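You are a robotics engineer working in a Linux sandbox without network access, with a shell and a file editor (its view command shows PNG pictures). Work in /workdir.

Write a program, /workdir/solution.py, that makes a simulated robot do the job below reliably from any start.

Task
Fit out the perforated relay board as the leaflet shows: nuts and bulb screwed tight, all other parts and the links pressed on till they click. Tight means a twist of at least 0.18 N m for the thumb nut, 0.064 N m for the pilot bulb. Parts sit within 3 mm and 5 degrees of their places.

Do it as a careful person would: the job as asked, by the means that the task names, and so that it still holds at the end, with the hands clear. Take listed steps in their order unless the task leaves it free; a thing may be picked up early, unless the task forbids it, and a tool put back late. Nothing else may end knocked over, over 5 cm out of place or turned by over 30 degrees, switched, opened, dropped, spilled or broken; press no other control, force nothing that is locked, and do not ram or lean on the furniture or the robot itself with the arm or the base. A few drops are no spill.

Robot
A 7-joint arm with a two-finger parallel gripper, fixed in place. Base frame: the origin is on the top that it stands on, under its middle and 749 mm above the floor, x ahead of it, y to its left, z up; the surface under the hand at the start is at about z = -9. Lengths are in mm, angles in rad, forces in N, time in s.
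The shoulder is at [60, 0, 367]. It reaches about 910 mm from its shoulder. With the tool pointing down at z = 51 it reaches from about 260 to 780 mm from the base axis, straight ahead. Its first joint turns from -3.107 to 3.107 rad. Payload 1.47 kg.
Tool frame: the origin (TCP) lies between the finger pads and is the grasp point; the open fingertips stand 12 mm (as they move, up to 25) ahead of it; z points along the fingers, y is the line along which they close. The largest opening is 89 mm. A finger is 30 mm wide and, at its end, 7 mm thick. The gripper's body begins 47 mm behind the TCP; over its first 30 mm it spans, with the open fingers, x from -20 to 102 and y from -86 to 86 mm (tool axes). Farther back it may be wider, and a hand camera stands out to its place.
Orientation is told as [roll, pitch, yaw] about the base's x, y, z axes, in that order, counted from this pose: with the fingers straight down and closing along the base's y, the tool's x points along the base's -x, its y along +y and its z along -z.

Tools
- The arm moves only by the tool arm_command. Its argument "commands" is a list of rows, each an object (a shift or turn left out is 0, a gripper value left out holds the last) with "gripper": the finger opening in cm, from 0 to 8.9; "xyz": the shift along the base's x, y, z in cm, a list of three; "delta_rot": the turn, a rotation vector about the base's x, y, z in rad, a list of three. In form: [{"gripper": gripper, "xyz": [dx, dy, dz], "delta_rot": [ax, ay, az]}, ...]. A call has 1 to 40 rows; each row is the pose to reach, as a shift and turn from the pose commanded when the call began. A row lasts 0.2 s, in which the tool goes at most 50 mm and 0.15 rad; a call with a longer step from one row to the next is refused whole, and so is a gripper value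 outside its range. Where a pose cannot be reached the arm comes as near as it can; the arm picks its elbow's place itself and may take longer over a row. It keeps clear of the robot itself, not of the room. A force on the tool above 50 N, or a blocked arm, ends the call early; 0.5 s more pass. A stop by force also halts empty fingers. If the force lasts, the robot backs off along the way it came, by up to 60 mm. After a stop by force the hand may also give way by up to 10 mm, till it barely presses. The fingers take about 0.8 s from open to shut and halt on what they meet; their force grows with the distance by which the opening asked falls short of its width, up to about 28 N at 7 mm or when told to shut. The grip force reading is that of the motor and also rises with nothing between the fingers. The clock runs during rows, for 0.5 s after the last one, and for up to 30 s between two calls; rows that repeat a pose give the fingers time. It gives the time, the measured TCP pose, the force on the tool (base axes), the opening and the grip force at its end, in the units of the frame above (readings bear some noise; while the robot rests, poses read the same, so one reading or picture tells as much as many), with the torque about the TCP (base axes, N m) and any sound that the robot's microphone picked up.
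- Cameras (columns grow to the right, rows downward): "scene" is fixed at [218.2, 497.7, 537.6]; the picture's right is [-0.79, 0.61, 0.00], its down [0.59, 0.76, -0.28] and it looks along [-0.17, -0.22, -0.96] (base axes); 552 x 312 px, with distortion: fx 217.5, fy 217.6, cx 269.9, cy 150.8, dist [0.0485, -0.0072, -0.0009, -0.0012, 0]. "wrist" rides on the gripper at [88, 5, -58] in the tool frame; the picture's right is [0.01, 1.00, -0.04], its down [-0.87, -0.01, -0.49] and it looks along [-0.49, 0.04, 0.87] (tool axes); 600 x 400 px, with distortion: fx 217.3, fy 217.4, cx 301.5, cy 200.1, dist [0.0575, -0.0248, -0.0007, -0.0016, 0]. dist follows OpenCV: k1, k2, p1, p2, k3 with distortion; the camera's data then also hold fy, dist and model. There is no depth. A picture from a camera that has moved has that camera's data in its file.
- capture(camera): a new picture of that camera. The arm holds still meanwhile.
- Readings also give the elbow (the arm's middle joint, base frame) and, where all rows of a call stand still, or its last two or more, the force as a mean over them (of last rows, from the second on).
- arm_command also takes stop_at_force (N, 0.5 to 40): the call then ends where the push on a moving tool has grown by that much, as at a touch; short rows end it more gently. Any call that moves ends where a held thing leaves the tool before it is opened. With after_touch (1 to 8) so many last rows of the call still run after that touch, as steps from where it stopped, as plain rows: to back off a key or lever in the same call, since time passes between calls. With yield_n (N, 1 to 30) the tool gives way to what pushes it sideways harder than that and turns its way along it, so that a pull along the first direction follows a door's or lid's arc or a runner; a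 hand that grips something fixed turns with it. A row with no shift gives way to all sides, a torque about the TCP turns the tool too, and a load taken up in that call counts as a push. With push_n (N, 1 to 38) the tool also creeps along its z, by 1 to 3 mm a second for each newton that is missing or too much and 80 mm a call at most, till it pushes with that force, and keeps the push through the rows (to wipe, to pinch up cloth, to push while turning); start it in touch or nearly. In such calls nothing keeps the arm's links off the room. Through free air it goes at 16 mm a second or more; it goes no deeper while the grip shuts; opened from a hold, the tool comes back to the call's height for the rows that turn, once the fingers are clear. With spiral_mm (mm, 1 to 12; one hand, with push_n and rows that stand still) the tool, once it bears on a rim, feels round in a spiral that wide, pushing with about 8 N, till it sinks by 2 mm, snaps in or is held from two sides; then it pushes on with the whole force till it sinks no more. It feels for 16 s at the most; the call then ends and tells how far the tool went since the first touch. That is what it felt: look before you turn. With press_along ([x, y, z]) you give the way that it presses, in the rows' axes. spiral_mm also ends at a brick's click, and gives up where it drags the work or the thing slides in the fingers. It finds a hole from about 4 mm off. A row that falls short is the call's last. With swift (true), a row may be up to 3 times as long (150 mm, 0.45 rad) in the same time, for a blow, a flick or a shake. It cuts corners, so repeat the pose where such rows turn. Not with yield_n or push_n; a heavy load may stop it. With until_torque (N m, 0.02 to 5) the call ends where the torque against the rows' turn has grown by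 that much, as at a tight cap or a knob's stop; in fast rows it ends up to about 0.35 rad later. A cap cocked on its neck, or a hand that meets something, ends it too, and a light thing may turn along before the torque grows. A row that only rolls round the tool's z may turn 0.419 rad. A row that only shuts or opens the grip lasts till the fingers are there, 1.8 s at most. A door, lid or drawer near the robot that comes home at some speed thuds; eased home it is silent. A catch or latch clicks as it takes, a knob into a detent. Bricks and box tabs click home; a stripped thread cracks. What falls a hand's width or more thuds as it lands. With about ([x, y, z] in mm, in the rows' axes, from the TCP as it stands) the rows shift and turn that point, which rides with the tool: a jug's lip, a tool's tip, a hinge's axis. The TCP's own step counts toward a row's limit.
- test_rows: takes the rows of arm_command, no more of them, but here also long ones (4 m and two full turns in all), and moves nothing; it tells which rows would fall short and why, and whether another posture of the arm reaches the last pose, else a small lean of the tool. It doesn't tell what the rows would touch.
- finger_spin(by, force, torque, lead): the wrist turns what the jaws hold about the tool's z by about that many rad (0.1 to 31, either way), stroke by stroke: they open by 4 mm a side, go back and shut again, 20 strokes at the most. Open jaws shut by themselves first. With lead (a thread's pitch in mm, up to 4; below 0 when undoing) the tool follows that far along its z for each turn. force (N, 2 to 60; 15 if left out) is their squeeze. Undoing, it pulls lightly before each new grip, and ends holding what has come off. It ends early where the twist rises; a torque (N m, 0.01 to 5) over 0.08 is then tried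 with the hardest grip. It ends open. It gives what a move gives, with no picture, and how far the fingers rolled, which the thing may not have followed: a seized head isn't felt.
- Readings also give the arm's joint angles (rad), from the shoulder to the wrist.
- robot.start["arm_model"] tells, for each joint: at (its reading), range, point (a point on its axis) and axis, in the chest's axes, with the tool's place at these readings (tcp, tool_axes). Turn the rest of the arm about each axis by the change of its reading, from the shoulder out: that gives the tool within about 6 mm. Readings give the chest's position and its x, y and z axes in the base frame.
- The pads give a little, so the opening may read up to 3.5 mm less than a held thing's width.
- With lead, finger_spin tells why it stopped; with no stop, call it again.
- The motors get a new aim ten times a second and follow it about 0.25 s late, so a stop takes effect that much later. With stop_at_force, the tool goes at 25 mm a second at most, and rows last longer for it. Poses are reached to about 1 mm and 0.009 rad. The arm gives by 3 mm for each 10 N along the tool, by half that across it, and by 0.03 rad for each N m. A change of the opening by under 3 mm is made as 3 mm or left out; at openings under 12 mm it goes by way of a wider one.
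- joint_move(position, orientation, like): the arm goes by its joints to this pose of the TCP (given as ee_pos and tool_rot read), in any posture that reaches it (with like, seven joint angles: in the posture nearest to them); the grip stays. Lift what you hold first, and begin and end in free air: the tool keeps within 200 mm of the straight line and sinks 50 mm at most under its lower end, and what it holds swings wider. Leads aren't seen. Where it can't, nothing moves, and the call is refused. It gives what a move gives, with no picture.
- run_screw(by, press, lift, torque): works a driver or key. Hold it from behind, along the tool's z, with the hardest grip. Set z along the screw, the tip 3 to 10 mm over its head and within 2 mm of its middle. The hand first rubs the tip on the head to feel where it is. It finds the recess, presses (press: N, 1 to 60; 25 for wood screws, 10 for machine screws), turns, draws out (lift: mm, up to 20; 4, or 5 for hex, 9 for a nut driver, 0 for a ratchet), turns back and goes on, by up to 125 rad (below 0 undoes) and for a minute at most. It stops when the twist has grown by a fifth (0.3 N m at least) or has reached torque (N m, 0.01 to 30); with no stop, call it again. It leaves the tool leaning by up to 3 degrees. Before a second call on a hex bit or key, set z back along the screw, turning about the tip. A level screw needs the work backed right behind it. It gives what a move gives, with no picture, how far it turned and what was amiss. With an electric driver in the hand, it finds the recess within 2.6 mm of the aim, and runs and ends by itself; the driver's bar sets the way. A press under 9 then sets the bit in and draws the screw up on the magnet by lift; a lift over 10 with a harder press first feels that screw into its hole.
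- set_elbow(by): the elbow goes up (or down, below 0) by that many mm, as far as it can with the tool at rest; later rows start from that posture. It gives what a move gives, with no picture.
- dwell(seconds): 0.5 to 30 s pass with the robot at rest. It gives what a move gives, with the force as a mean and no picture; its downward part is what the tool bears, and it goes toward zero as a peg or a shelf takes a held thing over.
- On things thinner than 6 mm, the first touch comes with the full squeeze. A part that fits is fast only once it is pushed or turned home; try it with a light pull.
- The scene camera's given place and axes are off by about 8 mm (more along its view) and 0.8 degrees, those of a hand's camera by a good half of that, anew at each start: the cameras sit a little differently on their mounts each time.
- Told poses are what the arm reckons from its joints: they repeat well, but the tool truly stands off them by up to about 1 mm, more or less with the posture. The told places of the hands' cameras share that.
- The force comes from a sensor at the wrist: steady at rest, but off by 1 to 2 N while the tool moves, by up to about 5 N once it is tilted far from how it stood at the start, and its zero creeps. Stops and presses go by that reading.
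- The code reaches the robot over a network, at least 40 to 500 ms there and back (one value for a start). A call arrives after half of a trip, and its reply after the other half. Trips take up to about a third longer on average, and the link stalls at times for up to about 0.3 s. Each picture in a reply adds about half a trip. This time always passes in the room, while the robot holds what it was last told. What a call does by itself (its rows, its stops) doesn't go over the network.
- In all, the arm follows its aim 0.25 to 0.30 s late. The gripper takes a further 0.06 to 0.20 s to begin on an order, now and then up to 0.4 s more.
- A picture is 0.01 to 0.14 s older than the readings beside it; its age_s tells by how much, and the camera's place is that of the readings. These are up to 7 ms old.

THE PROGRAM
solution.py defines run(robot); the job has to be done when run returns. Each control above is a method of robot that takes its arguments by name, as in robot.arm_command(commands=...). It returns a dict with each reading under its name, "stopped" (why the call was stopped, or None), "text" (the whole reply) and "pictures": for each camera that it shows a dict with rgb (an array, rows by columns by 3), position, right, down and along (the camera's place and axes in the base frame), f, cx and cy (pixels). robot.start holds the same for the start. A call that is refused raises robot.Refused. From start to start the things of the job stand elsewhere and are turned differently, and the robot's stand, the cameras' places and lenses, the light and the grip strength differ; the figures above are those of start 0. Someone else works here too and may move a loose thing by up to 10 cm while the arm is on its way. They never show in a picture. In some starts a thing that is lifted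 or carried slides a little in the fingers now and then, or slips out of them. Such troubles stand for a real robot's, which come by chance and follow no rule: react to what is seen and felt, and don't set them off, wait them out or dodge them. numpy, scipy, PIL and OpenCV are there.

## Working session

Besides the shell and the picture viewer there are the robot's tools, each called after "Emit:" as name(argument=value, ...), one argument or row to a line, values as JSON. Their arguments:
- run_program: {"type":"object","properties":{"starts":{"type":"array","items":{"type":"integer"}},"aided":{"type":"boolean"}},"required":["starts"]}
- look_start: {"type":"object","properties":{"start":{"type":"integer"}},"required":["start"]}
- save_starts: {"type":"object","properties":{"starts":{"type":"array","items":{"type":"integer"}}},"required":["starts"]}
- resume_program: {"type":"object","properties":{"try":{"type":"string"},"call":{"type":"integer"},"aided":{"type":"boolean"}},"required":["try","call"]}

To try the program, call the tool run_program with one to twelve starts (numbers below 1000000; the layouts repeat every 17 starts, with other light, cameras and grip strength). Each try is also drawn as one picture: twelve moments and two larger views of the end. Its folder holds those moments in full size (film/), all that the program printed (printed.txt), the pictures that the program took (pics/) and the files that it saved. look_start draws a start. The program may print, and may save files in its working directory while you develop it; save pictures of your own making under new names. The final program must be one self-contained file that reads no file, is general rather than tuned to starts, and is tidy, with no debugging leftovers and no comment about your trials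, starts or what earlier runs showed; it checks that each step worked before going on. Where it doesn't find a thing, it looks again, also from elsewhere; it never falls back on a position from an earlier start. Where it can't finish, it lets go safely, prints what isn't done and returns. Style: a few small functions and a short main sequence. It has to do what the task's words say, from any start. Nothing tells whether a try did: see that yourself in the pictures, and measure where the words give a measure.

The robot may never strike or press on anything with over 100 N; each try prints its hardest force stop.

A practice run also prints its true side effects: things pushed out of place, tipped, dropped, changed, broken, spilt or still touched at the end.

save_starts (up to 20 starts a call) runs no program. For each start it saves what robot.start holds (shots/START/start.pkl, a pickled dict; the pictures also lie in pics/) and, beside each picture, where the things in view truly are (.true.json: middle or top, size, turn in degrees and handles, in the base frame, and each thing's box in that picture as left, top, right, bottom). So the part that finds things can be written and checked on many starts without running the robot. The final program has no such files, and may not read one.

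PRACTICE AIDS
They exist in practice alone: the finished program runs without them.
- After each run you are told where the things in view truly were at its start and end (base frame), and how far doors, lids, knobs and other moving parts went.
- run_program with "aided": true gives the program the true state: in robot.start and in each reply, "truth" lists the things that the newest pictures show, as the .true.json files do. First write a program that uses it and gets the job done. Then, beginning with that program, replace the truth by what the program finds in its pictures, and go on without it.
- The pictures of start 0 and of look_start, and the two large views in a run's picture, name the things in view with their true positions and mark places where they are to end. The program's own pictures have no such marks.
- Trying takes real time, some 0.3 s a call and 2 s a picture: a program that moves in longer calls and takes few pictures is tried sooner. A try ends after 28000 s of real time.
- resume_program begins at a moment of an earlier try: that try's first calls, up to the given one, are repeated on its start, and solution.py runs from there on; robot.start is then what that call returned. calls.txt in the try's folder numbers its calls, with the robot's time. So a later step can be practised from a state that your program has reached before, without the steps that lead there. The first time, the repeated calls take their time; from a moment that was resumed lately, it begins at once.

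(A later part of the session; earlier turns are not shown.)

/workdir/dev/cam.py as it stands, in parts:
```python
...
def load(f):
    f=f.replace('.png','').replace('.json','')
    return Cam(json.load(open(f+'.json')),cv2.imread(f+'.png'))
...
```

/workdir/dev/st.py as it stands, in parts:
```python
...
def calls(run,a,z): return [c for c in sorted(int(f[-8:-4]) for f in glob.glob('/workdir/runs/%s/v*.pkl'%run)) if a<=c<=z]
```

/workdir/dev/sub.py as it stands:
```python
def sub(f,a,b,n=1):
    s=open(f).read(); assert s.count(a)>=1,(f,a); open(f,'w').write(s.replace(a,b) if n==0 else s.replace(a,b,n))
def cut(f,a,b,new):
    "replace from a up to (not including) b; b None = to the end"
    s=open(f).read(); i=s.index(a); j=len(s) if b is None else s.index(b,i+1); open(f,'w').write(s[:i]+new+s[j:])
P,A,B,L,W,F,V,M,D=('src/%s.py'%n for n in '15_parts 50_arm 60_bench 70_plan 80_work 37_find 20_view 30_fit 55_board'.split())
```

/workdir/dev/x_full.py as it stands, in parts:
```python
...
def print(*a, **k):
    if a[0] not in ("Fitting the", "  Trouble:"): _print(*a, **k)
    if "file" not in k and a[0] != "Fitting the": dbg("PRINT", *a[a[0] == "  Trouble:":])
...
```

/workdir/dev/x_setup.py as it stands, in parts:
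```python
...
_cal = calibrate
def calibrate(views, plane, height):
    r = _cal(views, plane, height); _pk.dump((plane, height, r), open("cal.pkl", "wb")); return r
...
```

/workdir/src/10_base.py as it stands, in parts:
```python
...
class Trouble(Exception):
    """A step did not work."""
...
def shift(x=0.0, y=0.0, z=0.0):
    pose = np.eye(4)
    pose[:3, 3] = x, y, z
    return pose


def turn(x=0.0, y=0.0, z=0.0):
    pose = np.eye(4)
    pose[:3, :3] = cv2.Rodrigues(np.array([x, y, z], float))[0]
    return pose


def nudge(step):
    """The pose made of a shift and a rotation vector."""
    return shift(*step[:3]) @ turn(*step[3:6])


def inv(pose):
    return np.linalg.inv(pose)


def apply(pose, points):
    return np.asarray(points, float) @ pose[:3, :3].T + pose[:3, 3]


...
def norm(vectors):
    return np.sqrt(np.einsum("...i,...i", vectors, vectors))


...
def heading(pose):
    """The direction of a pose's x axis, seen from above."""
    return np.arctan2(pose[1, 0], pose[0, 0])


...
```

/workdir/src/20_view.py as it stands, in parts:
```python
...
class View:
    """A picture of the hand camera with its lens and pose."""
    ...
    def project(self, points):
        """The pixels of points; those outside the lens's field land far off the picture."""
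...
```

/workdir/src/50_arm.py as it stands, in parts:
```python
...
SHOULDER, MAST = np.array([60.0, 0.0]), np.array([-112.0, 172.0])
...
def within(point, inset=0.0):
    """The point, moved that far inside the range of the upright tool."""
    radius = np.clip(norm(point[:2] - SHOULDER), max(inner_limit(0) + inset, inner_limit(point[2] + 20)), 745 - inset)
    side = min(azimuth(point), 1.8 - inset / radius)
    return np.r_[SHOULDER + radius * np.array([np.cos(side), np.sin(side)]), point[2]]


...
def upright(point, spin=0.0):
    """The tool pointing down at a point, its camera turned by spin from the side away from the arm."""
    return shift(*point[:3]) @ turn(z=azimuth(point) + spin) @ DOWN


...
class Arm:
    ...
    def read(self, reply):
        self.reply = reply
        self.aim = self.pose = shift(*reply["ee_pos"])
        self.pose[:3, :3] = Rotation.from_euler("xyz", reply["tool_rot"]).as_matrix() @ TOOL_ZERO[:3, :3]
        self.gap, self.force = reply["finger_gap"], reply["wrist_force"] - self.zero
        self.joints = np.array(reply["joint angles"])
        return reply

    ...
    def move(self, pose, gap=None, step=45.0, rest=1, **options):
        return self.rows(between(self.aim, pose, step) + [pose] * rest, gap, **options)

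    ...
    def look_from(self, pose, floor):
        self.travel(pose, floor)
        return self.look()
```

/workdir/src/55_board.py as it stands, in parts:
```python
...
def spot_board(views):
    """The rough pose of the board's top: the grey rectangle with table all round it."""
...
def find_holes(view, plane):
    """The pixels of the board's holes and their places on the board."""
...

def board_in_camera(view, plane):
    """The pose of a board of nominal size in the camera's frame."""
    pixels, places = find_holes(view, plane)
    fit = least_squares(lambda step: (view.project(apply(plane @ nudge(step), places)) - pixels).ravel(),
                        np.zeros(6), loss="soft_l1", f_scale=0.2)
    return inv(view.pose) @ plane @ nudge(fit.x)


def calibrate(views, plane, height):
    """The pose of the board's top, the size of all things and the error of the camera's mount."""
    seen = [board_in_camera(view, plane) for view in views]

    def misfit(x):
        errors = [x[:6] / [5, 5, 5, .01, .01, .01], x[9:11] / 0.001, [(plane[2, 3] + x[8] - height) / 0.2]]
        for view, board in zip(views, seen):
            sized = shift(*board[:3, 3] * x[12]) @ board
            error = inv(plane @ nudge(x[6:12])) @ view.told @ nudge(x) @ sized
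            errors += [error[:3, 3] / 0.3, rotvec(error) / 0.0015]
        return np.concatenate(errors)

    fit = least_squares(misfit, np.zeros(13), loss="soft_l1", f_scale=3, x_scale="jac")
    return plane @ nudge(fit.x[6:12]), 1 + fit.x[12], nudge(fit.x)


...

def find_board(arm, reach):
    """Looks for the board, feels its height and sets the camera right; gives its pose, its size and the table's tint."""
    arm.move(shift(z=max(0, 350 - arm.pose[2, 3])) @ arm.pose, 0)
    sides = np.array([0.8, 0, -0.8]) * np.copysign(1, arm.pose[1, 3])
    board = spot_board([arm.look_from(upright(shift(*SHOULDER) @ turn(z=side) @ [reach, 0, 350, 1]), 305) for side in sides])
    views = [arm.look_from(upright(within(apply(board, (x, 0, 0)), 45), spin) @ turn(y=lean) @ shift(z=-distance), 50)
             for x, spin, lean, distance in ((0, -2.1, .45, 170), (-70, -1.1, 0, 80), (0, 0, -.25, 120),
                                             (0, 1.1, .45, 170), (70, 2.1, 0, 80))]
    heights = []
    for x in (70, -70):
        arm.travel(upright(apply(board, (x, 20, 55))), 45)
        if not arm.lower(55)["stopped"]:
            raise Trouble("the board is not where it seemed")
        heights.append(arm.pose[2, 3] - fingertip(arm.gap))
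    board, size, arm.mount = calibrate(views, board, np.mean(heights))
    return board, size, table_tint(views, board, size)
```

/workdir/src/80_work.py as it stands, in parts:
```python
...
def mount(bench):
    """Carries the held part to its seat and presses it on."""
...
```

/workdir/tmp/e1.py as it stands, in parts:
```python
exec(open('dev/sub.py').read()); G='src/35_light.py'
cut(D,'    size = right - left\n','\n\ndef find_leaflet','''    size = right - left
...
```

```bash
cd /workdir && cat src/80_work.py
```

```text
# ---------------------------------------------------------------- handling the parts

def check_held(bench):
    if not max(bench.hold.width - 4.5, 1) < bench.arm.gap < bench.hold.width + 2.5:
        raise Trouble("it is not in the fingers as it should be")


def pick(bench, hold):
    arm, part = bench.arm, hold.part
    above = shift(z=hold.overlap(hold.take) + 8) @ hold.take
    bench.go(shift(z=22) @ above, max(hold.width + 2 * hold.slack, 12))
    if not bench.shows(bench.look(), part):
        raise Trouble("it has moved")
    arm.move(above, rest=2)
    stopped = all(arm.move(hold.take, step=step, rest=2, stop_at_force=5)["stopped"] for step in (3, 1))
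    if stopped and norm((arm.pose - hold.take)[:3, 3]) > 4:
        arm.misses.append(hold.take)
        arm.move(above, step=8)
        raise Trouble("something is in the fingers' way")
    if np.ptp(apply(part.pose, part.corners)[:, 2]) < 6:
        arm.lower(2)
    arm.grip()
    bench.hold = hold
    if hold.rough:
        hold.width = arm.gap + 1
    check_held(bench)
    if arm.move(shift(z=16) @ arm.aim, step=4, rest=0, stop_at_force=30)["stopped"]:
        release(bench)
        raise Trouble("it does not come along")
    check_held(bench)


def release(bench):
    arm, hold, bench.hold = bench.arm, bench.hold, None
    arm.rows([arm.aim], max(hold.width + 2 * RELEASE, arm.gap + 3))
    arm.lift(hold.overlap(arm.aim) + 15)


def set_down(bench, tool):
    arm, hold = bench.arm, bench.hold
    if norm((arm.pose - tool)[:3, 3]) > 4:
        offer(bench, tool, insist=bool(hold.part.rack[3]))
    hold.part.pose = arm.pose @ inv(hold.grasp)
    release(bench)


def let_go(bench):
    """Puts what is still in the fingers back where it was taken, or notes where it fell."""
    arm, hold = bench.arm, bench.hold
    if hold:
        arm.grip()
        if arm.gap > 1:
            hold.width = arm.gap + 1
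            set_down(bench, hold.take)
        else:
            hold.part.pose = shift(*(arm.pose - hold.take)[:2, 3]) @ hold.take @ inv(hold.grasp)
            bench.hold = None
            arm.lift(40)


def slide(bench):
    """How far the held part has slid down in the fingers, as the camera sees it."""
    view, hold = bench.arm.look(), bench.hold
    pose = view.tool @ inv(hold.grasp)
    doubt = [*(0.7 - 0.55 * abs(hold.grasp[:2, 1])), 4, .003, .003, .003]
    fits = [match([(view, view.fingers)], hold.part.solids, shift(z=z) @ pose, doubt, (3, 2, 1.5, 1, 1)) for z in (0, -5, -10)]
    quality, drop = best_of((quality - 0.01 * abs(pose - seen)[2, 3], (pose - seen)[2, 3]) for quality, seen in fits)
    return drop if quality > 0.1 and drop > 2 else 0


def offer(bench, tool, insist):
    """Lowers the held part onto its pegs or into its holes, leaning and feeling round if it insists; tells whether it is in."""
    arm, part = bench.arm, bench.hold.part
    (rim, inside), owed = part.entry, arm.owed

    def entered():
        return arm.pose[2, 3] < tool[2, 3] + inside or arm.owed < owed

    bench.carry(shift(z=rim + 20) @ tool)
    check_held(bench)
    if not arm.move(shift(z=rim + 9) @ tool, step=4, rest=2, stop_at_force=5)["stopped"]:
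        arm.lower(rim + 20)
    check_held(bench)
    if not entered():
        inside += slide(bench)
    if entered() or not insist:
        return entered()
    if arm.press(part.forces[0], entered):
        return True
    stop = arm.rows([arm.aim] * 8, push_n=8, press_along=[0, 0, -1], spiral_mm=3.5)["stopped"]
    inside += 3.5 if "sank" in (stop or "") else 1.5
    arm.ease()
    return entered() and norm((arm.pose - tool)[:2, 3]) < 4.5


def mount(bench):
    """Carries the held part to its seat and presses it on."""
    arm, puts, part = bench.arm, bench.hold.puts, bench.hold.part
    arm.owed = int(part.clicks)
    for tool, insist in [(tool, False) for tool in puts[1:]] + [(tool, True) for tool in puts]:
        if offer(bench, tool, insist):
            break
        arm.lift(15)
    else:
        arm.misses += puts
        raise Trouble("it does not go on")
    if arm.owed and part.forces[1]:
        lowest = min(arm.pose[2, 3], tool[2, 3]) - 4
        arm.press(part.forces[1], lambda: not arm.owed or arm.pose[2, 3] < lowest)
        if arm.owed and (arm.pose - tool)[2, 3] - slide(bench) > part.entry[1] + 1:
            arm.lift(20)
            raise Trouble("it does not go down")
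    part.pose, part.mounted = part.goal, True
    release(bench)


def touch(bench, hold, tool):
    """Brings the fingertips down on a part."""
    bench.go(shift(z=hold.overlap(tool) + 23) @ tool, hold.width)
    bench.arm.move(shift(z=9) @ tool, step=4, rest=2, stop_at_force=5)
    bench.arm.lower(14)


def press_on(bench, part, spots):
    """Presses on a mounted part with the fingertips until all has clicked."""
    arm, hold = bench.arm, plan(bench, part, spots, part.alike(part.pose))
    if hold:
        tool = hold.puts[0]
        touch(bench, hold, tool)
        arm.press(PUSH + 2, lambda: not arm.owed or arm.pose[2, 3] < tool[2, 3] - 6)
        arm.lift(hold.overlap(tool) + 15)


def latch(bench, part):
    """Presses home the part if it has not clicked, and whatever has popped loose near it; tells whether all is fast."""
    mounted = [other for other in bench.parts if other.mounted and other.clicks]
    mounted.sort(key=lambda other: (other not in (part, part.host), norm((other.pose - part.pose)[:3, 3])))
    for count, order in ((2, 1), (5, -1)):
        for other in mounted[:count]:
            if bench.arm.popped or bench.arm.owed and other is part:
                press_on(bench, other, other.spots[::order])
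    return not bench.arm.owed


def screw(bench, part):
    """Turns the part, which stands on its thread, until it is tight; tells whether it got so."""
    arm, (torque, lead), (_, width, point, depth) = bench.arm, part.thread, part.grips[0]
    point = apply(part.goal, point + [0, 0, 4])
    lean = np.arcsin(max(inner_limit(0) - 15 - norm(point[:2] - SHOULDER), 0) / WRIST[2])
    tool = upright(point) @ turn(y=lean) @ shift(z=depth - fingertip(width))
    for _ in range(8):
        bench.go(shift(z=45) @ tool, width + 12)
        arm.move(tool, step=4, rest=2, stop_at_force=5)
        stop = arm.call("finger_spin", by=25, torque=torque, lead=lead)["stopped"] or ""
        arm.rows([arm.aim], width + 12)
        arm.lift(50)
        if "twist" in stop or "jaws" in stop:
            break
        latch(bench, part)
    return "twist" in stop


def make_room(bench, part):
    """Takes the loose part that crowds this one most to a free spot; tells whether there was such a part."""
    def distance(other):
        return clearance(apply(part.pose, part.corners), [(other.solids, other.pose)], 45)

    other = min(bench.waiting(part), key=distance, default=None)
    hold = other and distance(other) < 45 and bench.locate(other) and plan(bench, other, other.grips, bench.stopovers(other)[0])
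    if hold:
        pick(bench, hold)
        set_down(bench, hold.puts[0])
    return bool(hold)


def drag(bench, part):
    """Draws the part out of a narrow place."""
    arm, hold = bench.arm, drag_plan(bench, part)
    if hold:
        touch(bench, hold, hold.take)
        start = shift(z=-GIVE[2] * LEAN) @ arm.aim
        arm.rows([start] * 2 + between(start, hold.puts[0] @ inv(hold.take) @ start, 4), stop_at_force=25)
        arm.lift(hold.overlap(hold.take) + 20)


def fetch(bench, part):
    """Picks the part up; tells whether that hold suits its seat. A square part may need a quarter turn there."""
    goals = part.alike(part.goal)
    ways, seat = [[poses] for poses in bench.stopovers(part)], [goals[::2], goals[1::2]] if part.folds == 4 else [goals]
    ways.insert(int(tilt(part.pose) > 0.5), seat)
    ways.insert(len(ways) if len(part.tries) % 3 else 0, None)
    for way in ways:
        hold = plan(bench, part, part.grips, *way) if way else rough_plan(bench, part)
        if hold:
            pick(bench, hold)
            part.tries = ()
            return way is seat
    if not make_room(bench, part):
        drag(bench, part)
    raise Trouble("there is no way to hold it")


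def fasten(bench, part):
    """Makes the part fast and looks it over; a click or a tight thread counts for more than the look."""
    tight = bool(part.thread) and screw(bench, part)
    latched = latch(bench, part)
    in_place = norm(bench.refine_seated(part) * [1, 1, 0.6]) < 3
    part.done = latched and (tight if part.thread else part.clicks or in_place)
    part.mounted = part.done or tight
    if not (part.done and in_place):
        raise Trouble("it is not fast" if in_place else "it is not seen in its place")


def fit(bench, part):
    """Takes the part to its seat and makes it fast; one that lies badly is only stood up, to be taken anew."""
    let_go(bench)
    if not part.mounted:
        bench.check_host(part.host)
        bench.check_around(part)
        if not bench.locate(part):
            raise Trouble("it is not to be found")
        part.strayed, part.tries = True, (*part.tries, part.pose)
        if part.seated and len(part.tries) % 2:
            part.pose, part.mounted = part.goal, True
        elif fetch(bench, part):
            mount(bench)
        else:
            set_down(bench, bench.hold.puts[0])
            return
    fasten(bench, part)


def set_up(arm, reach):
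    bench = Bench(arm, *find_board(arm, reach))
    bench.survey()
    return bench


def withdraw(bench):
    if bench.hold:
        bench.arm.lower(200)
        release(bench)
    bench.arm.move(raised(bench.arm.aim, bench.table[2, 3] + 250))


def run(robot):
    arm = Arm(robot)
    bench = attempt(set_up, arm, 390) or attempt(set_up, arm, 480)
    if not bench:
        print("Not done: any of the steps, as the board was not found")
        return
    for part in bench.parts:
        for _ in range(10):
            if (part.needs or part.host).done and not part.done:
                print("Fitting the", part.name)
                attempt(fit, bench, part)
                attempt(let_go, bench)
    attempt(withdraw, bench)
    left = [part.name for part in bench.parts if not part.done]
    print("Not done: " + ", ".join(left) if left else "All parts are fitted.")
```

```bash
cd /workdir && export OMP_NUM_THREADS=1 OPENBLAS_NUM_THREADS=1 && cat > tmp/c2.py <<'E'
exec(open('dev/st.py').read())
def raw(run,call):
    d=pickle.load(open('/workdir/runs/%s/v%04d.pkl'%(run,call),'rb')); p=dict(d['picture']); p['rgb']=cv2.imdecode(p['rgb'],-1)
    return View(p,d['tool'],d['gap'],np.eye(4))
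runs=sorted(os.path.basename(r) for r in glob.glob('runs/02[2-6]_*'))
k=int(sys.argv[1]); out=[]
for run in runs[k::2]:
    st=sorted(glob.glob('runs/%s/state*.pkl'%run))
    if not st: continue
    s=pickle.load(open(st[0],'rb')); board,size,mount=s['board'],s['size'],s['mount']
    vs=[raw(run,c) for c in calls(run,0,30)][:8]
    plane=spot_board(vs[:3]); e=inv(board)@plane
    res=[]
    for v in vs[3:]:
        b=board_in_camera(v,plane); sized=shift(*b[:3,3]*(size-1))@b
        res.append(norm((inv(board)@v.told@mount@sized)[:3,3]))
    print(run[:3],run[9:],int(run[9:])%17,'f%.0f'%vs[0].focal[0],'%.0f %.0f %.0f'%(*e[:2,3],np.degrees(heading(e))),'|',' '.join('%.1f'%r for r in res),flush=True)
E
(python3 tmp/c2.py 0 > tmp/c2_0.txt 2>&1 &  python3 tmp/c2.py 1 > tmp/c2_1.txt 2>&1; wait); sort -k3n tmp/c2_?.txt
```

```text
022 68 0 f202 -7 2 1 | 0.4 0.2 0.3 0.1 0.2
023 85 0 f139 -12 -0 -1 | 0.1 0.2 0.2 0.1 0.2
024 102 0 f191 -15 2 -1 | 0.2 0.2 0.3 0.3 0.2
025 119 0 f162 -14 2 -1 | 0.5 0.4 0.6 0.2 0.5
022 69 1 f204 -5 3 -0 | 0.2 0.4 0.3 0.1 0.4
023 86 1 f176 -0 -4 -2 | 0.2 0.2 0.1 0.1 0.2
024 103 1 f148 3 -1 -1 | 0.3 0.2 0.2 0.3 0.1
025 120 1 f207 8 -7 -0 | 0.2 0.2 0.2 0.1 0.2
022 70 2 f221 -5 -0 -1 | 0.4 0.3 0.2 0.3 0.1
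023 87 2 f170 -1 0 -1 | 0.3 0.3 0.4 0.4 0.1
024 104 2 f140 -5 0 -1 | 0.2 0.2 0.1 0.3 0.2
025 121 2 f176 -5 -1 -2 | 0.2 0.2 0.2 0.3 0.2
022 71 3 f161 46 0 4 | 0.5 0.3 0.4 0.3 0.1
023 88 3 f144 49 -2 2 | 0.8 5.3 0.2 0.7 0.4
024 105 3 f161 44 5 4 | 0.1 0.1 0.2 0.1 0.2
026 122 3 f220 51 2 2 | 0.4 0.2 0.2 0.1 0.3
022 72 4 f150 -14 -3 -0 | 0.1 0.3 0.3 0.3 0.4
023 89 4 f169 -9 0 -0 | 0.2 0.2 0.2 0.3 0.2
024 106 4 f208 -9 -1 -0 | 0.5 0.5 0.3 0.2 0.3
026 123 4 f216 -6 0 -0 | 0.4 0.4 0.7 0.5 0.6
023 90 5 f172 -5 5 1 | 0.5 0.3 0.4 0.5 0.2
024 107 5 f175 -4 0 1 | 0.2 0.2 0.1 0.1 0.0
026 124 5 f249 -8 4 -1 | 0.2 0.2 0.1 0.1 0.1
022 74 6 f179 2 5 -2 | 0.2 0.2 0.2 0.2 0.2
023 91 6 f225 -5 -4 -0 | 0.3 0.1 0.4 0.1 0.3
024 108 6 f185 -22 -2 -2 | 0.3 0.3 0.1 0.1 0.2
026 125 6 f183 -5 -0 -2 | 0.2 0.2 0.1 0.3 0.1
022 75 7 f251 -1 -1 0 | 0.2 0.3 0.2 0.4 0.3
023 92 7 f160 -1 -1 0 | 0.1 0.1 0.2 0.1 0.2
024 109 7 f171 -10 -4 -2 | 0.2 0.3 0.4 0.3 0.4
026 126 7 f172 -4 1 0 | 0.2 0.1 0.2 0.4 0.2
022 76 8 f230 -9 5 0 | 0.2 0.3 0.4 0.3 0.2
024 110 8 f168 -2 -1 1 | 0.1 0.2 0.1 0.3 0.2
026 127 8 f187 -2 -4 0 | 0.2 0.2 0.1 0.3 0.2
024 111 9 f204 -8 -0 -0 | 0.2 0.2 0.1 0.3 0.3
026 128 9 f178 -8 7 -2 | 0.2 0.3 0.2 0.1 0.1
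022 78 10 f147 -10 -6 -0 | 0.1 0.4 0.3 0.3 0.2
025 112 10 f160 -14 -5 1 | 0.3 0.2 0.3 0.3 0.3
026 129 10 f264 -2 -1 -2 | 0.3 0.1 0.3 0.4 0.2
025 113 11 f179 -11 -5 -2 | 0.2 0.2 0.1 0.1 0.1
026 130 11 f199 -10 4 -0 | 0.3 0.2 0.3 0.3 0.2
023 97 12 f153 -9 -2 -1 | 0.1 0.2 0.0 0.2 0.2
025 114 12 f158 -6 -1 -1 | 0.3 0.2 0.2 0.1 0.3
026 131 12 f157 -9 -3 1 | 0.1 0.2 0.4 0.2 0.3
022 81 13 f173 -5 -1 -0 | 0.1 0.2 0.2 0.5 0.3
023 98 13 f193 -9 -3 -0 | 0.1 0.1 0.1 0.2 0.1
025 115 13 f169 -4 -6 -0 | 0.2 0.3 0.3 0.2 0.1
025 116 14 f171 -17 -1 1 | 0.2 0.2 0.3 0.5 0.2
022 83 15 f234 -17 2 0 | 0.2 0.2 0.1 0.3 0.2
025 117 15 f187 -13 2 0 | 0.3 0.2 0.2 0.2 0.2
022 84 16 f230 -4 4 -0 | 0.2 0.3 0.3 0.4 0.2
023 101 16 f135 -4 5 -2 | 0.2 0.2 0.1 0.2 0.2
025 118 16 f178 -16 4 -2 | 0.2 0.2 0.1 0.2 0.1
```

```bash
cd /workdir && cat src/10_base.py && cat src/50_arm.py
```

```text
"""Fits out the relay practice board as its leaflet shows, using the hand camera, touch and sound.

Lengths are in mm, angles in rad, forces in N; poses are 4x4 matrices in the robot's base frame.
"""
import re
from dataclasses import dataclass
from functools import cached_property, lru_cache
from itertools import chain, islice, permutations, product

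import cv2
import numpy as np
from scipy import ndimage
from scipy.optimize import least_squares
from scipy.spatial import ConvexHull
from scipy.spatial.transform import Rotation

PI = np.pi


class Trouble(Exception):
    """A step did not work."""


def attempt(step, *arguments):
    """The step's result, or None if it does not work."""
    try:
        return step(*arguments)
    except Trouble as trouble:
        print("  Trouble:", trouble)
        return None


def some(step, cases):
    """The step's results for those sets of arguments with which it works."""
    results = [result for arguments in cases if (result := attempt(step, *arguments))]
    if not results:
        raise Trouble("nothing else works either")
    return results


# ---------------------------------------------------------------- geometry

def shift(x=0.0, y=0.0, z=0.0):
    pose = np.eye(4)
    pose[:3, 3] = x, y, z
    return pose


def turn(x=0.0, y=0.0, z=0.0):
    pose = np.eye(4)
    pose[:3, :3] = cv2.Rodrigues(np.array([x, y, z], float))[0]
    return pose


def nudge(step):
    """The pose made of a shift and a rotation vector."""
    return shift(*step[:3]) @ turn(*step[3:6])


def inv(pose):
    return np.linalg.inv(pose)


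def apply(pose, points):
    return np.asarray(points, float) @ pose[:3, :3].T + pose[:3, 3]


def rotvec(pose):
    return Rotation.from_matrix(pose[:3, :3]).as_rotvec()


def steps(pose):
    """The shift and the rotation vector of a pose."""
    return np.r_[pose[:3, 3], rotvec(pose)]


def norm(vectors):
    return np.sqrt(np.einsum("...i,...i", vectors, vectors))


def unit(vectors):
    return vectors / np.maximum(norm(vectors), 1e-9)[..., None]


def wrap(angle):
    return (angle + PI) % (2 * PI) - PI


def heading(pose):
    """The direction of a pose's x axis, seen from above."""
    return np.arctan2(pose[1, 0], pose[0, 0])


def tilt(pose):
    return np.arccos(np.clip(pose[2, 2], -1, 1))


def grid(*axes):
    return np.stack(np.meshgrid(*axes, indexing="ij"), -1).astype(float)


def best_of(pairs):
    """The pair with the highest score."""
    return max(pairs, key=lambda pair: pair[0])


DOWN = turn(x=PI)
TOOL_ZERO = turn(y=PI)

# ---------------------------------------------------------------- the arm

SHOULDER, MAST = np.array([60.0, 0.0]), np.array([-112.0, 172.0])
STAND = [box("black", (-165, 139), (-132, 218), (62, 116)), peg("black", 117, -20, 12), peg("black", 100, 0, 62)], np.eye(4)
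STAND_ROOM = [box("black", (-165, 141), (-133, 219), (-30, 106))], np.eye(4)  # what the hand keeps out of
WRIST = (0, 0, -247)  # in the tool's frame
LEVERS = np.array([500, 500, 500, 450, 250, 250, 120])  # about how far each joint moves the hand for a rad
GIVE = np.array([0.25, 0.25, 0.38])  # how far the tool gives way for each newton
OPEN, RELEASE = 88.0, 2.5  # the widest opening, and how far each finger goes back to let go


def azimuth(point):
    return np.arctan2(*(point[:2] - SHOULDER)[::-1])


def inner_limit(height):
    """How near to the shoulder's axis the upright tool moves freely at that height."""
    return 220 + 0.7 * np.clip(height - 130, 0, 200)


def within(point, inset=0.0):
    """The point, moved that far inside the range of the upright tool."""
    radius = np.clip(norm(point[:2] - SHOULDER), max(inner_limit(0) + inset, inner_limit(point[2] + 20)), 745 - inset)
    side = min(azimuth(point), 1.8 - inset / radius)
    return np.r_[SHOULDER + radius * np.array([np.cos(side), np.sin(side)]), point[2]]


def under_wrist(pose):
    """Where the TCP would be if the tool hung straight down from the wrist."""
    return apply(pose, WRIST) + WRIST


def upright(point, spin=0.0):
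    """The tool pointing down at a point, its camera turned by spin from the side away from the arm."""
    return shift(*point[:3]) @ turn(z=azimuth(point) + spin) @ DOWN


def raised(pose, height):
    """The pose itself if it is that high and not too near to the shoulder, or else one above it that is."""
    point = under_wrist(pose)
    rise = max(height - pose[2, 3], inner_limit(point[2]) - 2 - norm(point[:2] - SHOULDER))
    return shift(*within(point + [0, 0, rise], rise / 5) - point) @ pose if rise > 0 else pose


def between(start, end, step=45.0, swing=0.14):
    """Poses along the straight way from start to end, one for each row."""
    way, spin = end[:3, 3] - start[:3, 3], rotvec(inv(start) @ end)
    count = int(np.ceil(max(norm(way) / step, norm(spin) / swing, 1e-6)))
    return [shift(*way * k / count) @ start @ turn(*spin * k / count) for k in range(1, count + 1)]


def stages(start, end, leg):
    """Joint angles from start to end, which move the hand by at most that much from one to the next."""
    return np.linspace(start, end, 2 + int(norm((end - start) * LEVERS) / leg))


def path_through(stops):
    return [pose for a, b in zip(stops, stops[1:]) if not np.allclose(a, b, atol=1e-3) for pose in between(a, b)]


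@lru_cache(64)
def hand_points(width, slack=0.0, step=4.0):
    """Points of the hand, in the tool's frame, as it opens from a width by the slack on each side."""
    points = []
    for spans, coarse in zip(hand(width), (1, 2, 2, 3, 3, 3, 7, 7, 7)):
        spans[1, 1] += slack
        points.append(grid(*(np.linspace(a, b, 2 + int((b - a) / step / coarse)) for a, b in spans)).reshape(-1, 3))
    return np.vstack([np.vstack(points) * [1, side, 1] for side in SIDES])


def clearance(points, things, enough, upward=1):
    """How far the points keep from the things, up to enough; room above a thing counts upward times."""
    for solids, pose in things:
        corners = apply(pose, corners_of(solids))
        near = apply(inv(pose), points[((points > corners.min(0) - enough) & (points < corners.max(0) + enough)).all(1)])
        for solid in solids if len(near) else ():
            planes = solid.planes / norm(solid.planes[:, :3] @ pose[:3, :3].T / [1, 1, upward])[:, None]
            enough = min(enough, (near @ planes[:, :3].T + planes[:, 3]).max(1).min())
            if enough <= 0:
                return 0
    return enough


def from_under(pose, load):
    """The nearest pose beside this one at which the load is not under the overhang of the robot's stand."""
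    poses = (shift(*way * distance) @ pose for distance in range(0, 400, 3) for way in np.array([(1, 0), (0, 1), (0, -1)]))
    return next(pose for pose in poses if clearance(apply(pose, load), [STAND_ROOM], 3) >= 3)


def relief(things, floor):
    """A function that tells how far points have to rise to pass freely over the things and the floor's height."""
    def cells(points):
        return np.int32(np.clip(points[:, :2] / 4 + 250.5, 0, 499))

    heights = np.full((500, 500), floor, np.float32)
    shapes = [apply(pose, solid.corners) for solids, pose in things for solid in solids]
    for corners in sorted(shapes, key=lambda shape: shape[:, 2].max()):
        cv2.fillConvexPoly(heights, cv2.convexHull(cells(corners)), max(corners[:, 2].max(), floor))
    heights = cv2.dilate(heights, cv2.getStructuringElement(cv2.MORPH_ELLIPSE, (7, 7))).T + 15
    return lambda points: (heights[tuple(cells(points).T)] - points[:, 2]).max()


class Arm:
    """Moves the tool to absolute poses and keeps the latest readings."""

    def __init__(self, robot):
        self.robot, self.model = robot, robot.start["arm_model"]
        self.chest = shift(*robot.start["chest position"])
        self.mount, self.zero = np.eye(4), np.zeros(3)
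        self.owed, self.popped = 0, False  # how many clicks are yet to be heard; whether something came loose
        self.misses = []  # poses at which something went wrong
        self.read(robot.start)

    def read(self, reply):
        self.reply = reply
        self.aim = self.pose = shift(*reply["ee_pos"])
        self.pose[:3, :3] = Rotation.from_euler("xyz", reply["tool_rot"]).as_matrix() @ TOOL_ZERO[:3, :3]
        self.gap, self.force = reply["finger_gap"], reply["wrist_force"] - self.zero
        self.joints = np.array(reply["joint angles"])
        return reply

    def call(self, control, **arguments):
        try:
            reply = getattr(self.robot, control)(**arguments)
        except self.robot.Refused as refusal:
            raise Trouble(refusal) from refusal
        sounds = "".join(re.findall("heard.*", reply["text"]))
        self.owed = max(self.owed + sounds.count("pop") - sounds.count("snap"), 0)
        self.popped = bool(self.owed) and (self.popped or "pop" in sounds)
        return self.read(reply) if "ee_pos" in reply else reply

    def rows(self, poses, gap=None, **options):
        """Runs through the poses, and notes the commanded pose that the next rows count from."""
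        for first in range(0, len(poses), 40):
            start, batch = self.aim, poses[first:first + 40]
            commands = [{"xyz": ((pose - start)[:3, 3] / 10).tolist(), "delta_rot": rotvec(pose @ inv(start)).tolist(),
                         **({} if gap is None else {"gripper": float(np.clip(gap, 0, OPEN)) / 10})} for pose in batch]
            reply = self.call("arm_command", commands=commands, **options)
            if "on the row's line" in reply["text"]:
                way = unit((batch[-1] - start)[:3, 3])
                self.aim = shift(*way * (way @ (self.pose - start)[:3, 3])) @ start
            if reply["stopped"] or "out of reach" in reply["text"] or "push_n" in options:
                break
            self.aim = batch[-1]
        return self.reply

    def move(self, pose, gap=None, step=45.0, rest=1, **options):
        return self.rows(between(self.aim, pose, step) + [pose] * rest, gap, **options)

    def grip(self):
        """Shuts the fingers, and again if a jolt has halted them."""
        for _ in range(3):
            if not self.rows([self.aim], 0)["stopped"]:
                break

    def lift(self, distance):
        return self.move(shift(z=distance) @ self.aim, step=8, rest=0)

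    def lower(self, distance):
        """Goes down from free air until something is touched; forces count from here."""
        self.zero = self.zero + self.force
        return self.move(shift(z=-distance) @ self.aim, step=1, rest=0, stop_at_force=4)

    def press(self, force, done):
        """Pushes down in small steps, steering against drift but yielding to side forces; tells whether that force did it."""
        line = self.aim
        for _ in range(16):
            if done() or self.force[2] > force - 1.5:
                break
            drift = np.clip((line - self.pose)[:2, 3] + GIVE[:2] * self.force[:2], -1.5, 1.5)
            aim = nudge(np.r_[0.8 * drift, -min(GIVE[2] * (force - self.force[2]), 2), 0.7 * rotvec(line @ inv(self.pose))])
            if self.move(shift(*self.aim[:3, 3]) @ aim @ shift(*-self.aim[:3, 3]) @ self.aim, step=0.45, rest=0)["stopped"]:
                break
        result = done()
        if norm(self.force) > 3:
            self.move(shift(*(self.pose - line)[:3, 3] - 0.1 * GIVE * self.force) @ line, step=2.5)
            self.ease()
        return result

    def ease(self):
        """Gives way until the tool is all but free of load."""
        for _ in range(4):
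            if norm(self.force - [0, 0, 2]) > 3:
                self.move(shift(*np.clip(0.8 * GIVE * (self.force - [0, 0, 2]), -2, 2)) @ self.aim, step=2)
                self.aim = self.pose

    def forward(self, joints):
        """The tool's pose at these joint angles, and each joint's axis and a point on it."""
        pose, axes, points = self.chest, [], []
        for angle, axis, point in zip(joints - self.model["at"], np.array(self.model["axis"]), np.array(self.model["point"])):
            axes.append(pose[:3, :3] @ axis)
            points.append(apply(pose, point))
            pose = pose @ shift(*point) @ turn(*axis * angle) @ shift(*-point)
        tool = shift(*self.model["tcp"])
        tool[:3, :3] = np.array(self.model["tool_axes"]).T
        return pose @ tool, np.array(axes), np.array(points)

    def solve(self, pose, joints, margins=0.0):
        """The joint angles near these that reach the pose, or None."""
        low, high = (np.array(self.model["range"]) + np.outer(margins, [1, -1])).T
        swivel = joints[2]
        for _ in range(40):
            high[2] = max(swivel, np.interp(joints[3], [1.9, 2.9], [2.3, 0.3]))  # the folded forearm must pass the shoulder
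            joints = np.clip(joints, low, high)
            tool, axes, points = self.forward(joints)
            error = np.r_[(pose - tool)[:3, 3] / 300, rotvec(pose @ inv(tool))]
            if norm(error) < 1e-3:
                return joints
            slopes = np.c_[np.cross(axes, tool[:3, 3] - points) / 300, axes].T
            step = np.linalg.pinv(slopes) @ error
            slopes[:, (joints <= low) & (step < 0) | (joints >= high) & (step > 0)] = 0
            step = slopes.T @ np.linalg.solve(slopes @ slopes.T + 1e-4 * np.eye(6), error)
            joints = joints + step * min(1, 0.4 / norm(step))
        return None

    def posture(self, pose):
        """Joint angles that reach the pose with the elbow high and the arm clear of its column and mast, or None."""
        point = under_wrist(pose)
        side, outside = azimuth(point), norm(point[:2] - SHOULDER) > inner_limit(point[2]) - 2
        seed = np.array([min(side, 1.3), 0.3, max(side - 1.3, 0), 2.2, 0, 0.6, wrap(side - heading(pose))])
        joints = self.solve(pose, seed, [.1, .1, .1, .03, .1, .1, .04]) if outside else None
        if joints is None:
            return None
        points = self.forward(joints)[2][:, :2]
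        return joints if norm(np.linspace(points[1:], points[:-1]) - MAST).min() > 118 and norm(points[4] - SHOULDER) > 124 else None

    def reaches(self, pose):
        """Whether the tool gets to the pose from above."""
        return self.posture(pose) is not None and self.posture(raised(pose, pose[2, 3] + 40)) is not None

    def sweep(self, start, end):
        """The tool's poses as the joints go evenly from start to end."""
        return [self.forward(joints)[0] for joints in stages(start, end, 25)]

    def swing(self, pose, joints):
        """Goes to the pose by the joints."""
        angles = Rotation.from_matrix((pose @ TOOL_ZERO)[:3, :3]).as_euler("xyz")
        try:
            self.call("joint_move", position=pose[:3, 3].tolist(), orientation=angles.tolist(), like=joints.tolist())
            self.aim = self.pose if self.reply["stopped"] else pose
        except Trouble:
            self.rows(path_through([self.aim, *self.sweep(self.joints, joints)[1:-1], pose]) + [pose])
        self.check_at(pose)

    def check_at(self, pose):
        """Makes sure that the tool is at the pose. If the arm is cramped, it stretches out to be free for the next try."""
        stopped = self.reply["stopped"]
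        if "left the tool" in (stopped or ""):
            raise Trouble("it has slipped out of the fingers")
        if stopped or norm((pose - self.pose)[:3, 3]) > 15:
            self.misses.append(pose)
            point = under_wrist(self.pose)
            if not stopped:
                self.move(shift(*within(point + [0, 0, 20], 130) - point) @ self.pose, step=5, stop_at_force=5)
            raise Trouble(f"the arm did not get there ({stopped or 'out of reach'})")

    def creep(self, pose, gap=None):
        """Goes straight to the pose, ready to stop at a touch."""
        if not np.allclose(self.aim, pose) or gap is not None and abs(gap - self.gap) > 1:
            self.move(pose, gap, stop_at_force=10)
            self.check_at(pose)

    def route(self, pose, seeds, bow, rise_of):
        """The stops of a way to the pose that is bowed outward by that much, each as low as it may be, with its joint angles."""
        stops, low = [self.aim], min(self.aim[2, 3], pose[2, 3])
        for k, seed in enumerate(seeds[1:-1], 1):
            tool = self.forward(seed)[0]
            stops.append(shift(*unit(tool[:2, 3] - SHOULDER) * bow * np.sin(PI * k / (len(seeds) - 1)), low - tool[2, 3]) @ tool)
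        heights = np.full(len(seeds), low - 1)
        for _ in range(15):
            tools, before = [raised(*pair) for pair in zip([*stops, pose], heights)], heights.copy()
            postures = [self.solve(*pair) for pair in zip(tools[:-1], seeds)] + [self.posture(tools[-1])]
            for k, ends in enumerate(zip(postures, postures[1:])):
                level = min(tools[k][2, 3], tools[k + 1][2, 3])
                rises = [(level, 15)] if any(end is None for end in ends) else [(tool[2, 3], rise_of(tool)) for tool in self.sweep(*ends)]
                needed = max((max(z, level) + rise + 2 for z, rise in rises if rise > 0), default=-np.inf)
                heights[k:k + 2] = np.maximum(heights[k:k + 2], needed)
            if (heights == before).all():
                return list(zip(tools, postures))
        return []

    def travel(self, pose, floor, things=(STAND_ROOM,), gap=None, load=()):
        """Goes to the pose over the floor's height and the things. A load goes by the way that keeps it lowest."""
        def exposure(stops):
            places = np.array([self.aim, *(tool for tool, _ in stops), pose])[:, :3, 3]
            return norm(np.diff(places, axis=0)) @ (places[1:, 2] + places[:-1, 2] - 2 * floor) if stops else np.inf

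        points, rise_of = np.vstack([hand_points(self.gap, 0, 8), *load]), relief(things, floor)
        postures = (self.posture(raised(pose, pose[2, 3] + rise)) for rise in range(0, 200, 15))
        last = next((joints for joints in postures if joints is not None), self.joints)
        leg, bows = (70, range(-150, 151, 50)) if len(load) else (700, [0])
        way = min((self.route(pose, stages(self.joints, last, leg), bow, lambda tool: rise_of(apply(tool, points))) for bow in bows),
                  key=exposure)
        if not way:
            self.misses.append(pose)
            raise Trouble("there is no free way")
        if way[0][0] is not self.aim:
            self.move(way[0][0], step=25, rest=0)
            self.check_at(way[0][0])
        for stop in way[1:]:
            self.swing(*stop)
        self.creep(pose, gap)

    def look(self):
        return View(self.call("capture", camera="wrist")["pictures"]["wrist"], self.pose, self.gap, self.mount)

    def look_from(self, pose, floor):
        self.travel(pose, floor)
        return self.look()
```

```bash
cd /workdir && export OMP_NUM_THREADS=1 OPENBLAS_NUM_THREADS=1 && python3 - <<'E'
exec(open('dev/sub.py').read())
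cut(D,'def board_in_camera','def calibrate','''def board_in_camera(view, plane):
    """The pose of a board of nominal size in the camera's frame."""
    for _ in range(2):
        pixels, places = find_holes(view, plane)
        fit = least_squares(lambda step: (view.project(apply(plane @ nudge(step), places)) - pixels).ravel(),
                            np.zeros(6), loss="soft_l1", f_scale=0.2)
        plane = plane @ nudge(fit.x)
    return inv(view.pose) @ plane


''')
sub(D,'''    return plane @ nudge(fit.x[6:12]), 1 + fit.x[12], nudge(fit.x)
''','''    strains = abs(fit.fun[9:]).reshape(len(views), 6).max(1)
    if strains.max() < 7:
        return plane @ nudge(fit.x[6:12]), 1 + fit.x[12], nudge(fit.x)
    if len(views) < 5:
        raise Trouble("the pictures of the board do not agree")
    return calibrate([view for view, strain in zip(views, strains) if strain < strains.max()], plane, height)
''')
cut(D,'def find_board','    heights = []','''def find_board(arm, reach):
    """Looks for the board, feels its height and sets the camera right; gives its pose, its size and the table's tint."""
    def look(x, spin, lean, distance):
        return arm.look_from(upright(within(apply(board, (x, 0, 0)), 45), spin) @ turn(y=lean) @ shift(z=-distance), 50)

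    arm.move(shift(z=max(0, 350 - arm.pose[2, 3])) @ arm.pose, 0)
    sides = np.array([0.8, 0, -0.8]) * np.copysign(1, arm.pose[1, 3])
    board = spot_board([arm.look_from(upright(shift(*SHOULDER) @ turn(z=side) @ [reach, 0, 350, 1]), 305) for side in sides])
    views = [look(0, -2.1, .45, 170)]
    seen = views[0].pose @ board_in_camera(views[0], board)
    board = shift(*seen[:2, 3], board[2, 3]) @ turn(z=heading(seen))
    views += [look(-70, -1.1, 0, 80), look(0, 0, -.25, 120), look(0, 1.1, .45, 170), look(70, 2.1, 0, 80)]
''')
E
cat > tmp/c3.py <<'E'
exec(open('dev/st.py').read())
def raw(run,call):
    d=pickle.load(open('/workdir/runs/%s/v%04d.pkl'%(run,call),'rb')); p=dict(d['picture']); p['rgb']=cv2.imdecode(p['rgb'],-1)
    return View(p,d['tool'],d['gap'],np.eye(4))
runs=['030_start1006']+sorted(os.path.basename(r) for r in glob.glob('runs/02[2-6]_*'))
k=int(sys.argv[1]); rng=np.random.default_rng(k)
for run in runs[k::2]:
    st=sorted(glob.glob('runs/%s/state*.pkl'%run))
    if st: s=pickle.load(open(st[0],'rb')); board,size,mount=s['board'],s['size'],s['mount']
    elif run[:3]=='030': board,size,mount=pickle.load(open('runs/%s/cal.pkl'%run,'rb'))[2]
    else: continue
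    vs=[raw(run,c) for c in calls(run,0,30)][:8]; res=[]
    for plane in [spot_board(vs[:3])]+[shift(z=5-board[2,3])@board@shift(rng.choice([-60,60]),rng.choice([-40,0,40]))@turn(z=rng.uniform(-.1,.1)) for _ in range(2)]:
        try:
            seen=vs[3].pose@board_in_camera(vs[3],plane); p=shift(*seen[:2,3],5)@turn(z=heading(seen))
            b,sz,m=calibrate(vs[3:],p,board[2,3]); res.append('%.0f>%.1f'%(norm((p-board)[:2,3]),norm((b-board)[:3,3])))
        except Trouble as t: res.append(str(t)[:22])
    print(run[9:],*res,end=' | ',flush=True)
E
(python3 tmp/c3.py 0 > tmp/c2_0.txt 2>&1 &  python3 tmp/c3.py 1 > tmp/c2_1.txt 2>&1; wait); cat tmp/c2_?.txt
```

```text
1006 5>0.9 5>0.9 5>0.9 | 69 4>0.1 4>0.1 4>0.1 | 71 4>0.1 4>0.1 4>0.1 | 74 7>0.0 7>0.0 7>0.0 | 76 5>0.1 5>0.1 5>0.1 | 81 3>0.1 3>0.1 3>0.1 | 84 1>0.0 1>0.0 1>0.0 | 85 6>0.0 6>0.0 6>0.0 | 87 2>0.1 2>0.1 2>0.1 | 89 5>0.0 5>0.0 5>0.0 | 91 2>0.0 2>0.0 2>0.0 | 98 4>0.0 4>0.0 4>0.0 | 103 2>0.0 2>0.0 2>0.0 | 105 1>0.0 1>0.0 1>0.0 | 107 2>0.0 2>0.0 2>0.0 | 109 1>0.1 1>0.1 1>0.1 | 111 1>0.1 1>0.1 1>0.1 | 113 6>0.0 6>0.0 6>0.0 | 115 7>0.0 7>0.0 7>0.0 | 117 5>0.1 5>0.1 5>0.1 | 119 5>0.1 5>0.1 5>0.1 | 121 4>0.0 4>0.0 4>0.0 | 123 6>0.0 6>0.0 6>0.0 | 125 0>0.0 0>0.0 0>0.0 | 127 5>0.1 5>0.1 5>0.1 | 129 4>0.1 4>0.1 4>0.1 | 131 2>0.0 2>0.0 2>0.0 | 68 5>0.1 5>0.1 5>0.1 | 70 1>0.0 1>0.0 1>0.0 | 72 5>0.0 5>0.0 5>0.0 | 75 5>0.0 5>0.0 5>0.0 | 78 6>0.0 6>0.0 6>0.0 | 83 6>0.1 6>0.1 6>0.1 | 101 3>0.1 3>0.1 3>0.1 | 86 3>0.0 3>0.0 3>0.0 | 88 1>0.8 1>0.8 1>0.8 | 90 6>0.1 6>0.1 6>0.1 | 92 3>0.1 3>0.1 3>0.1 | 97 4>0.0 4>0.0 4>0.0 | 102 3>0.1 3>0.1 3>0.1 | 104 1>0.0 1>0.0 1>0.0 | 106 3>0.0 3>0.0 3>0.0 | 108 10>0.0 10>0.0 10>0.0 | 110 3>0.0 3>0.0 3>0.0 | 112 5>0.0 5>0.0 5>0.0 | 114 5>0.0 5>0.0 5>0.0 | 116 5>0.1 5>0.1 5>0.1 | 118 3>0.0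 3>0.0 3>0.0 | 120 4>0.0 4>0.0 4>0.0 | 122 2>0.0 2>0.0 2>0.0 | 124 1>0.0 1>0.0 1>0.0 | 126 3>0.1 3>0.1 3>0.1 | 128 6>0.0 6>0.0 6>0.0 | 130 7>0.1 7>0.1 7>0.1 | 
```

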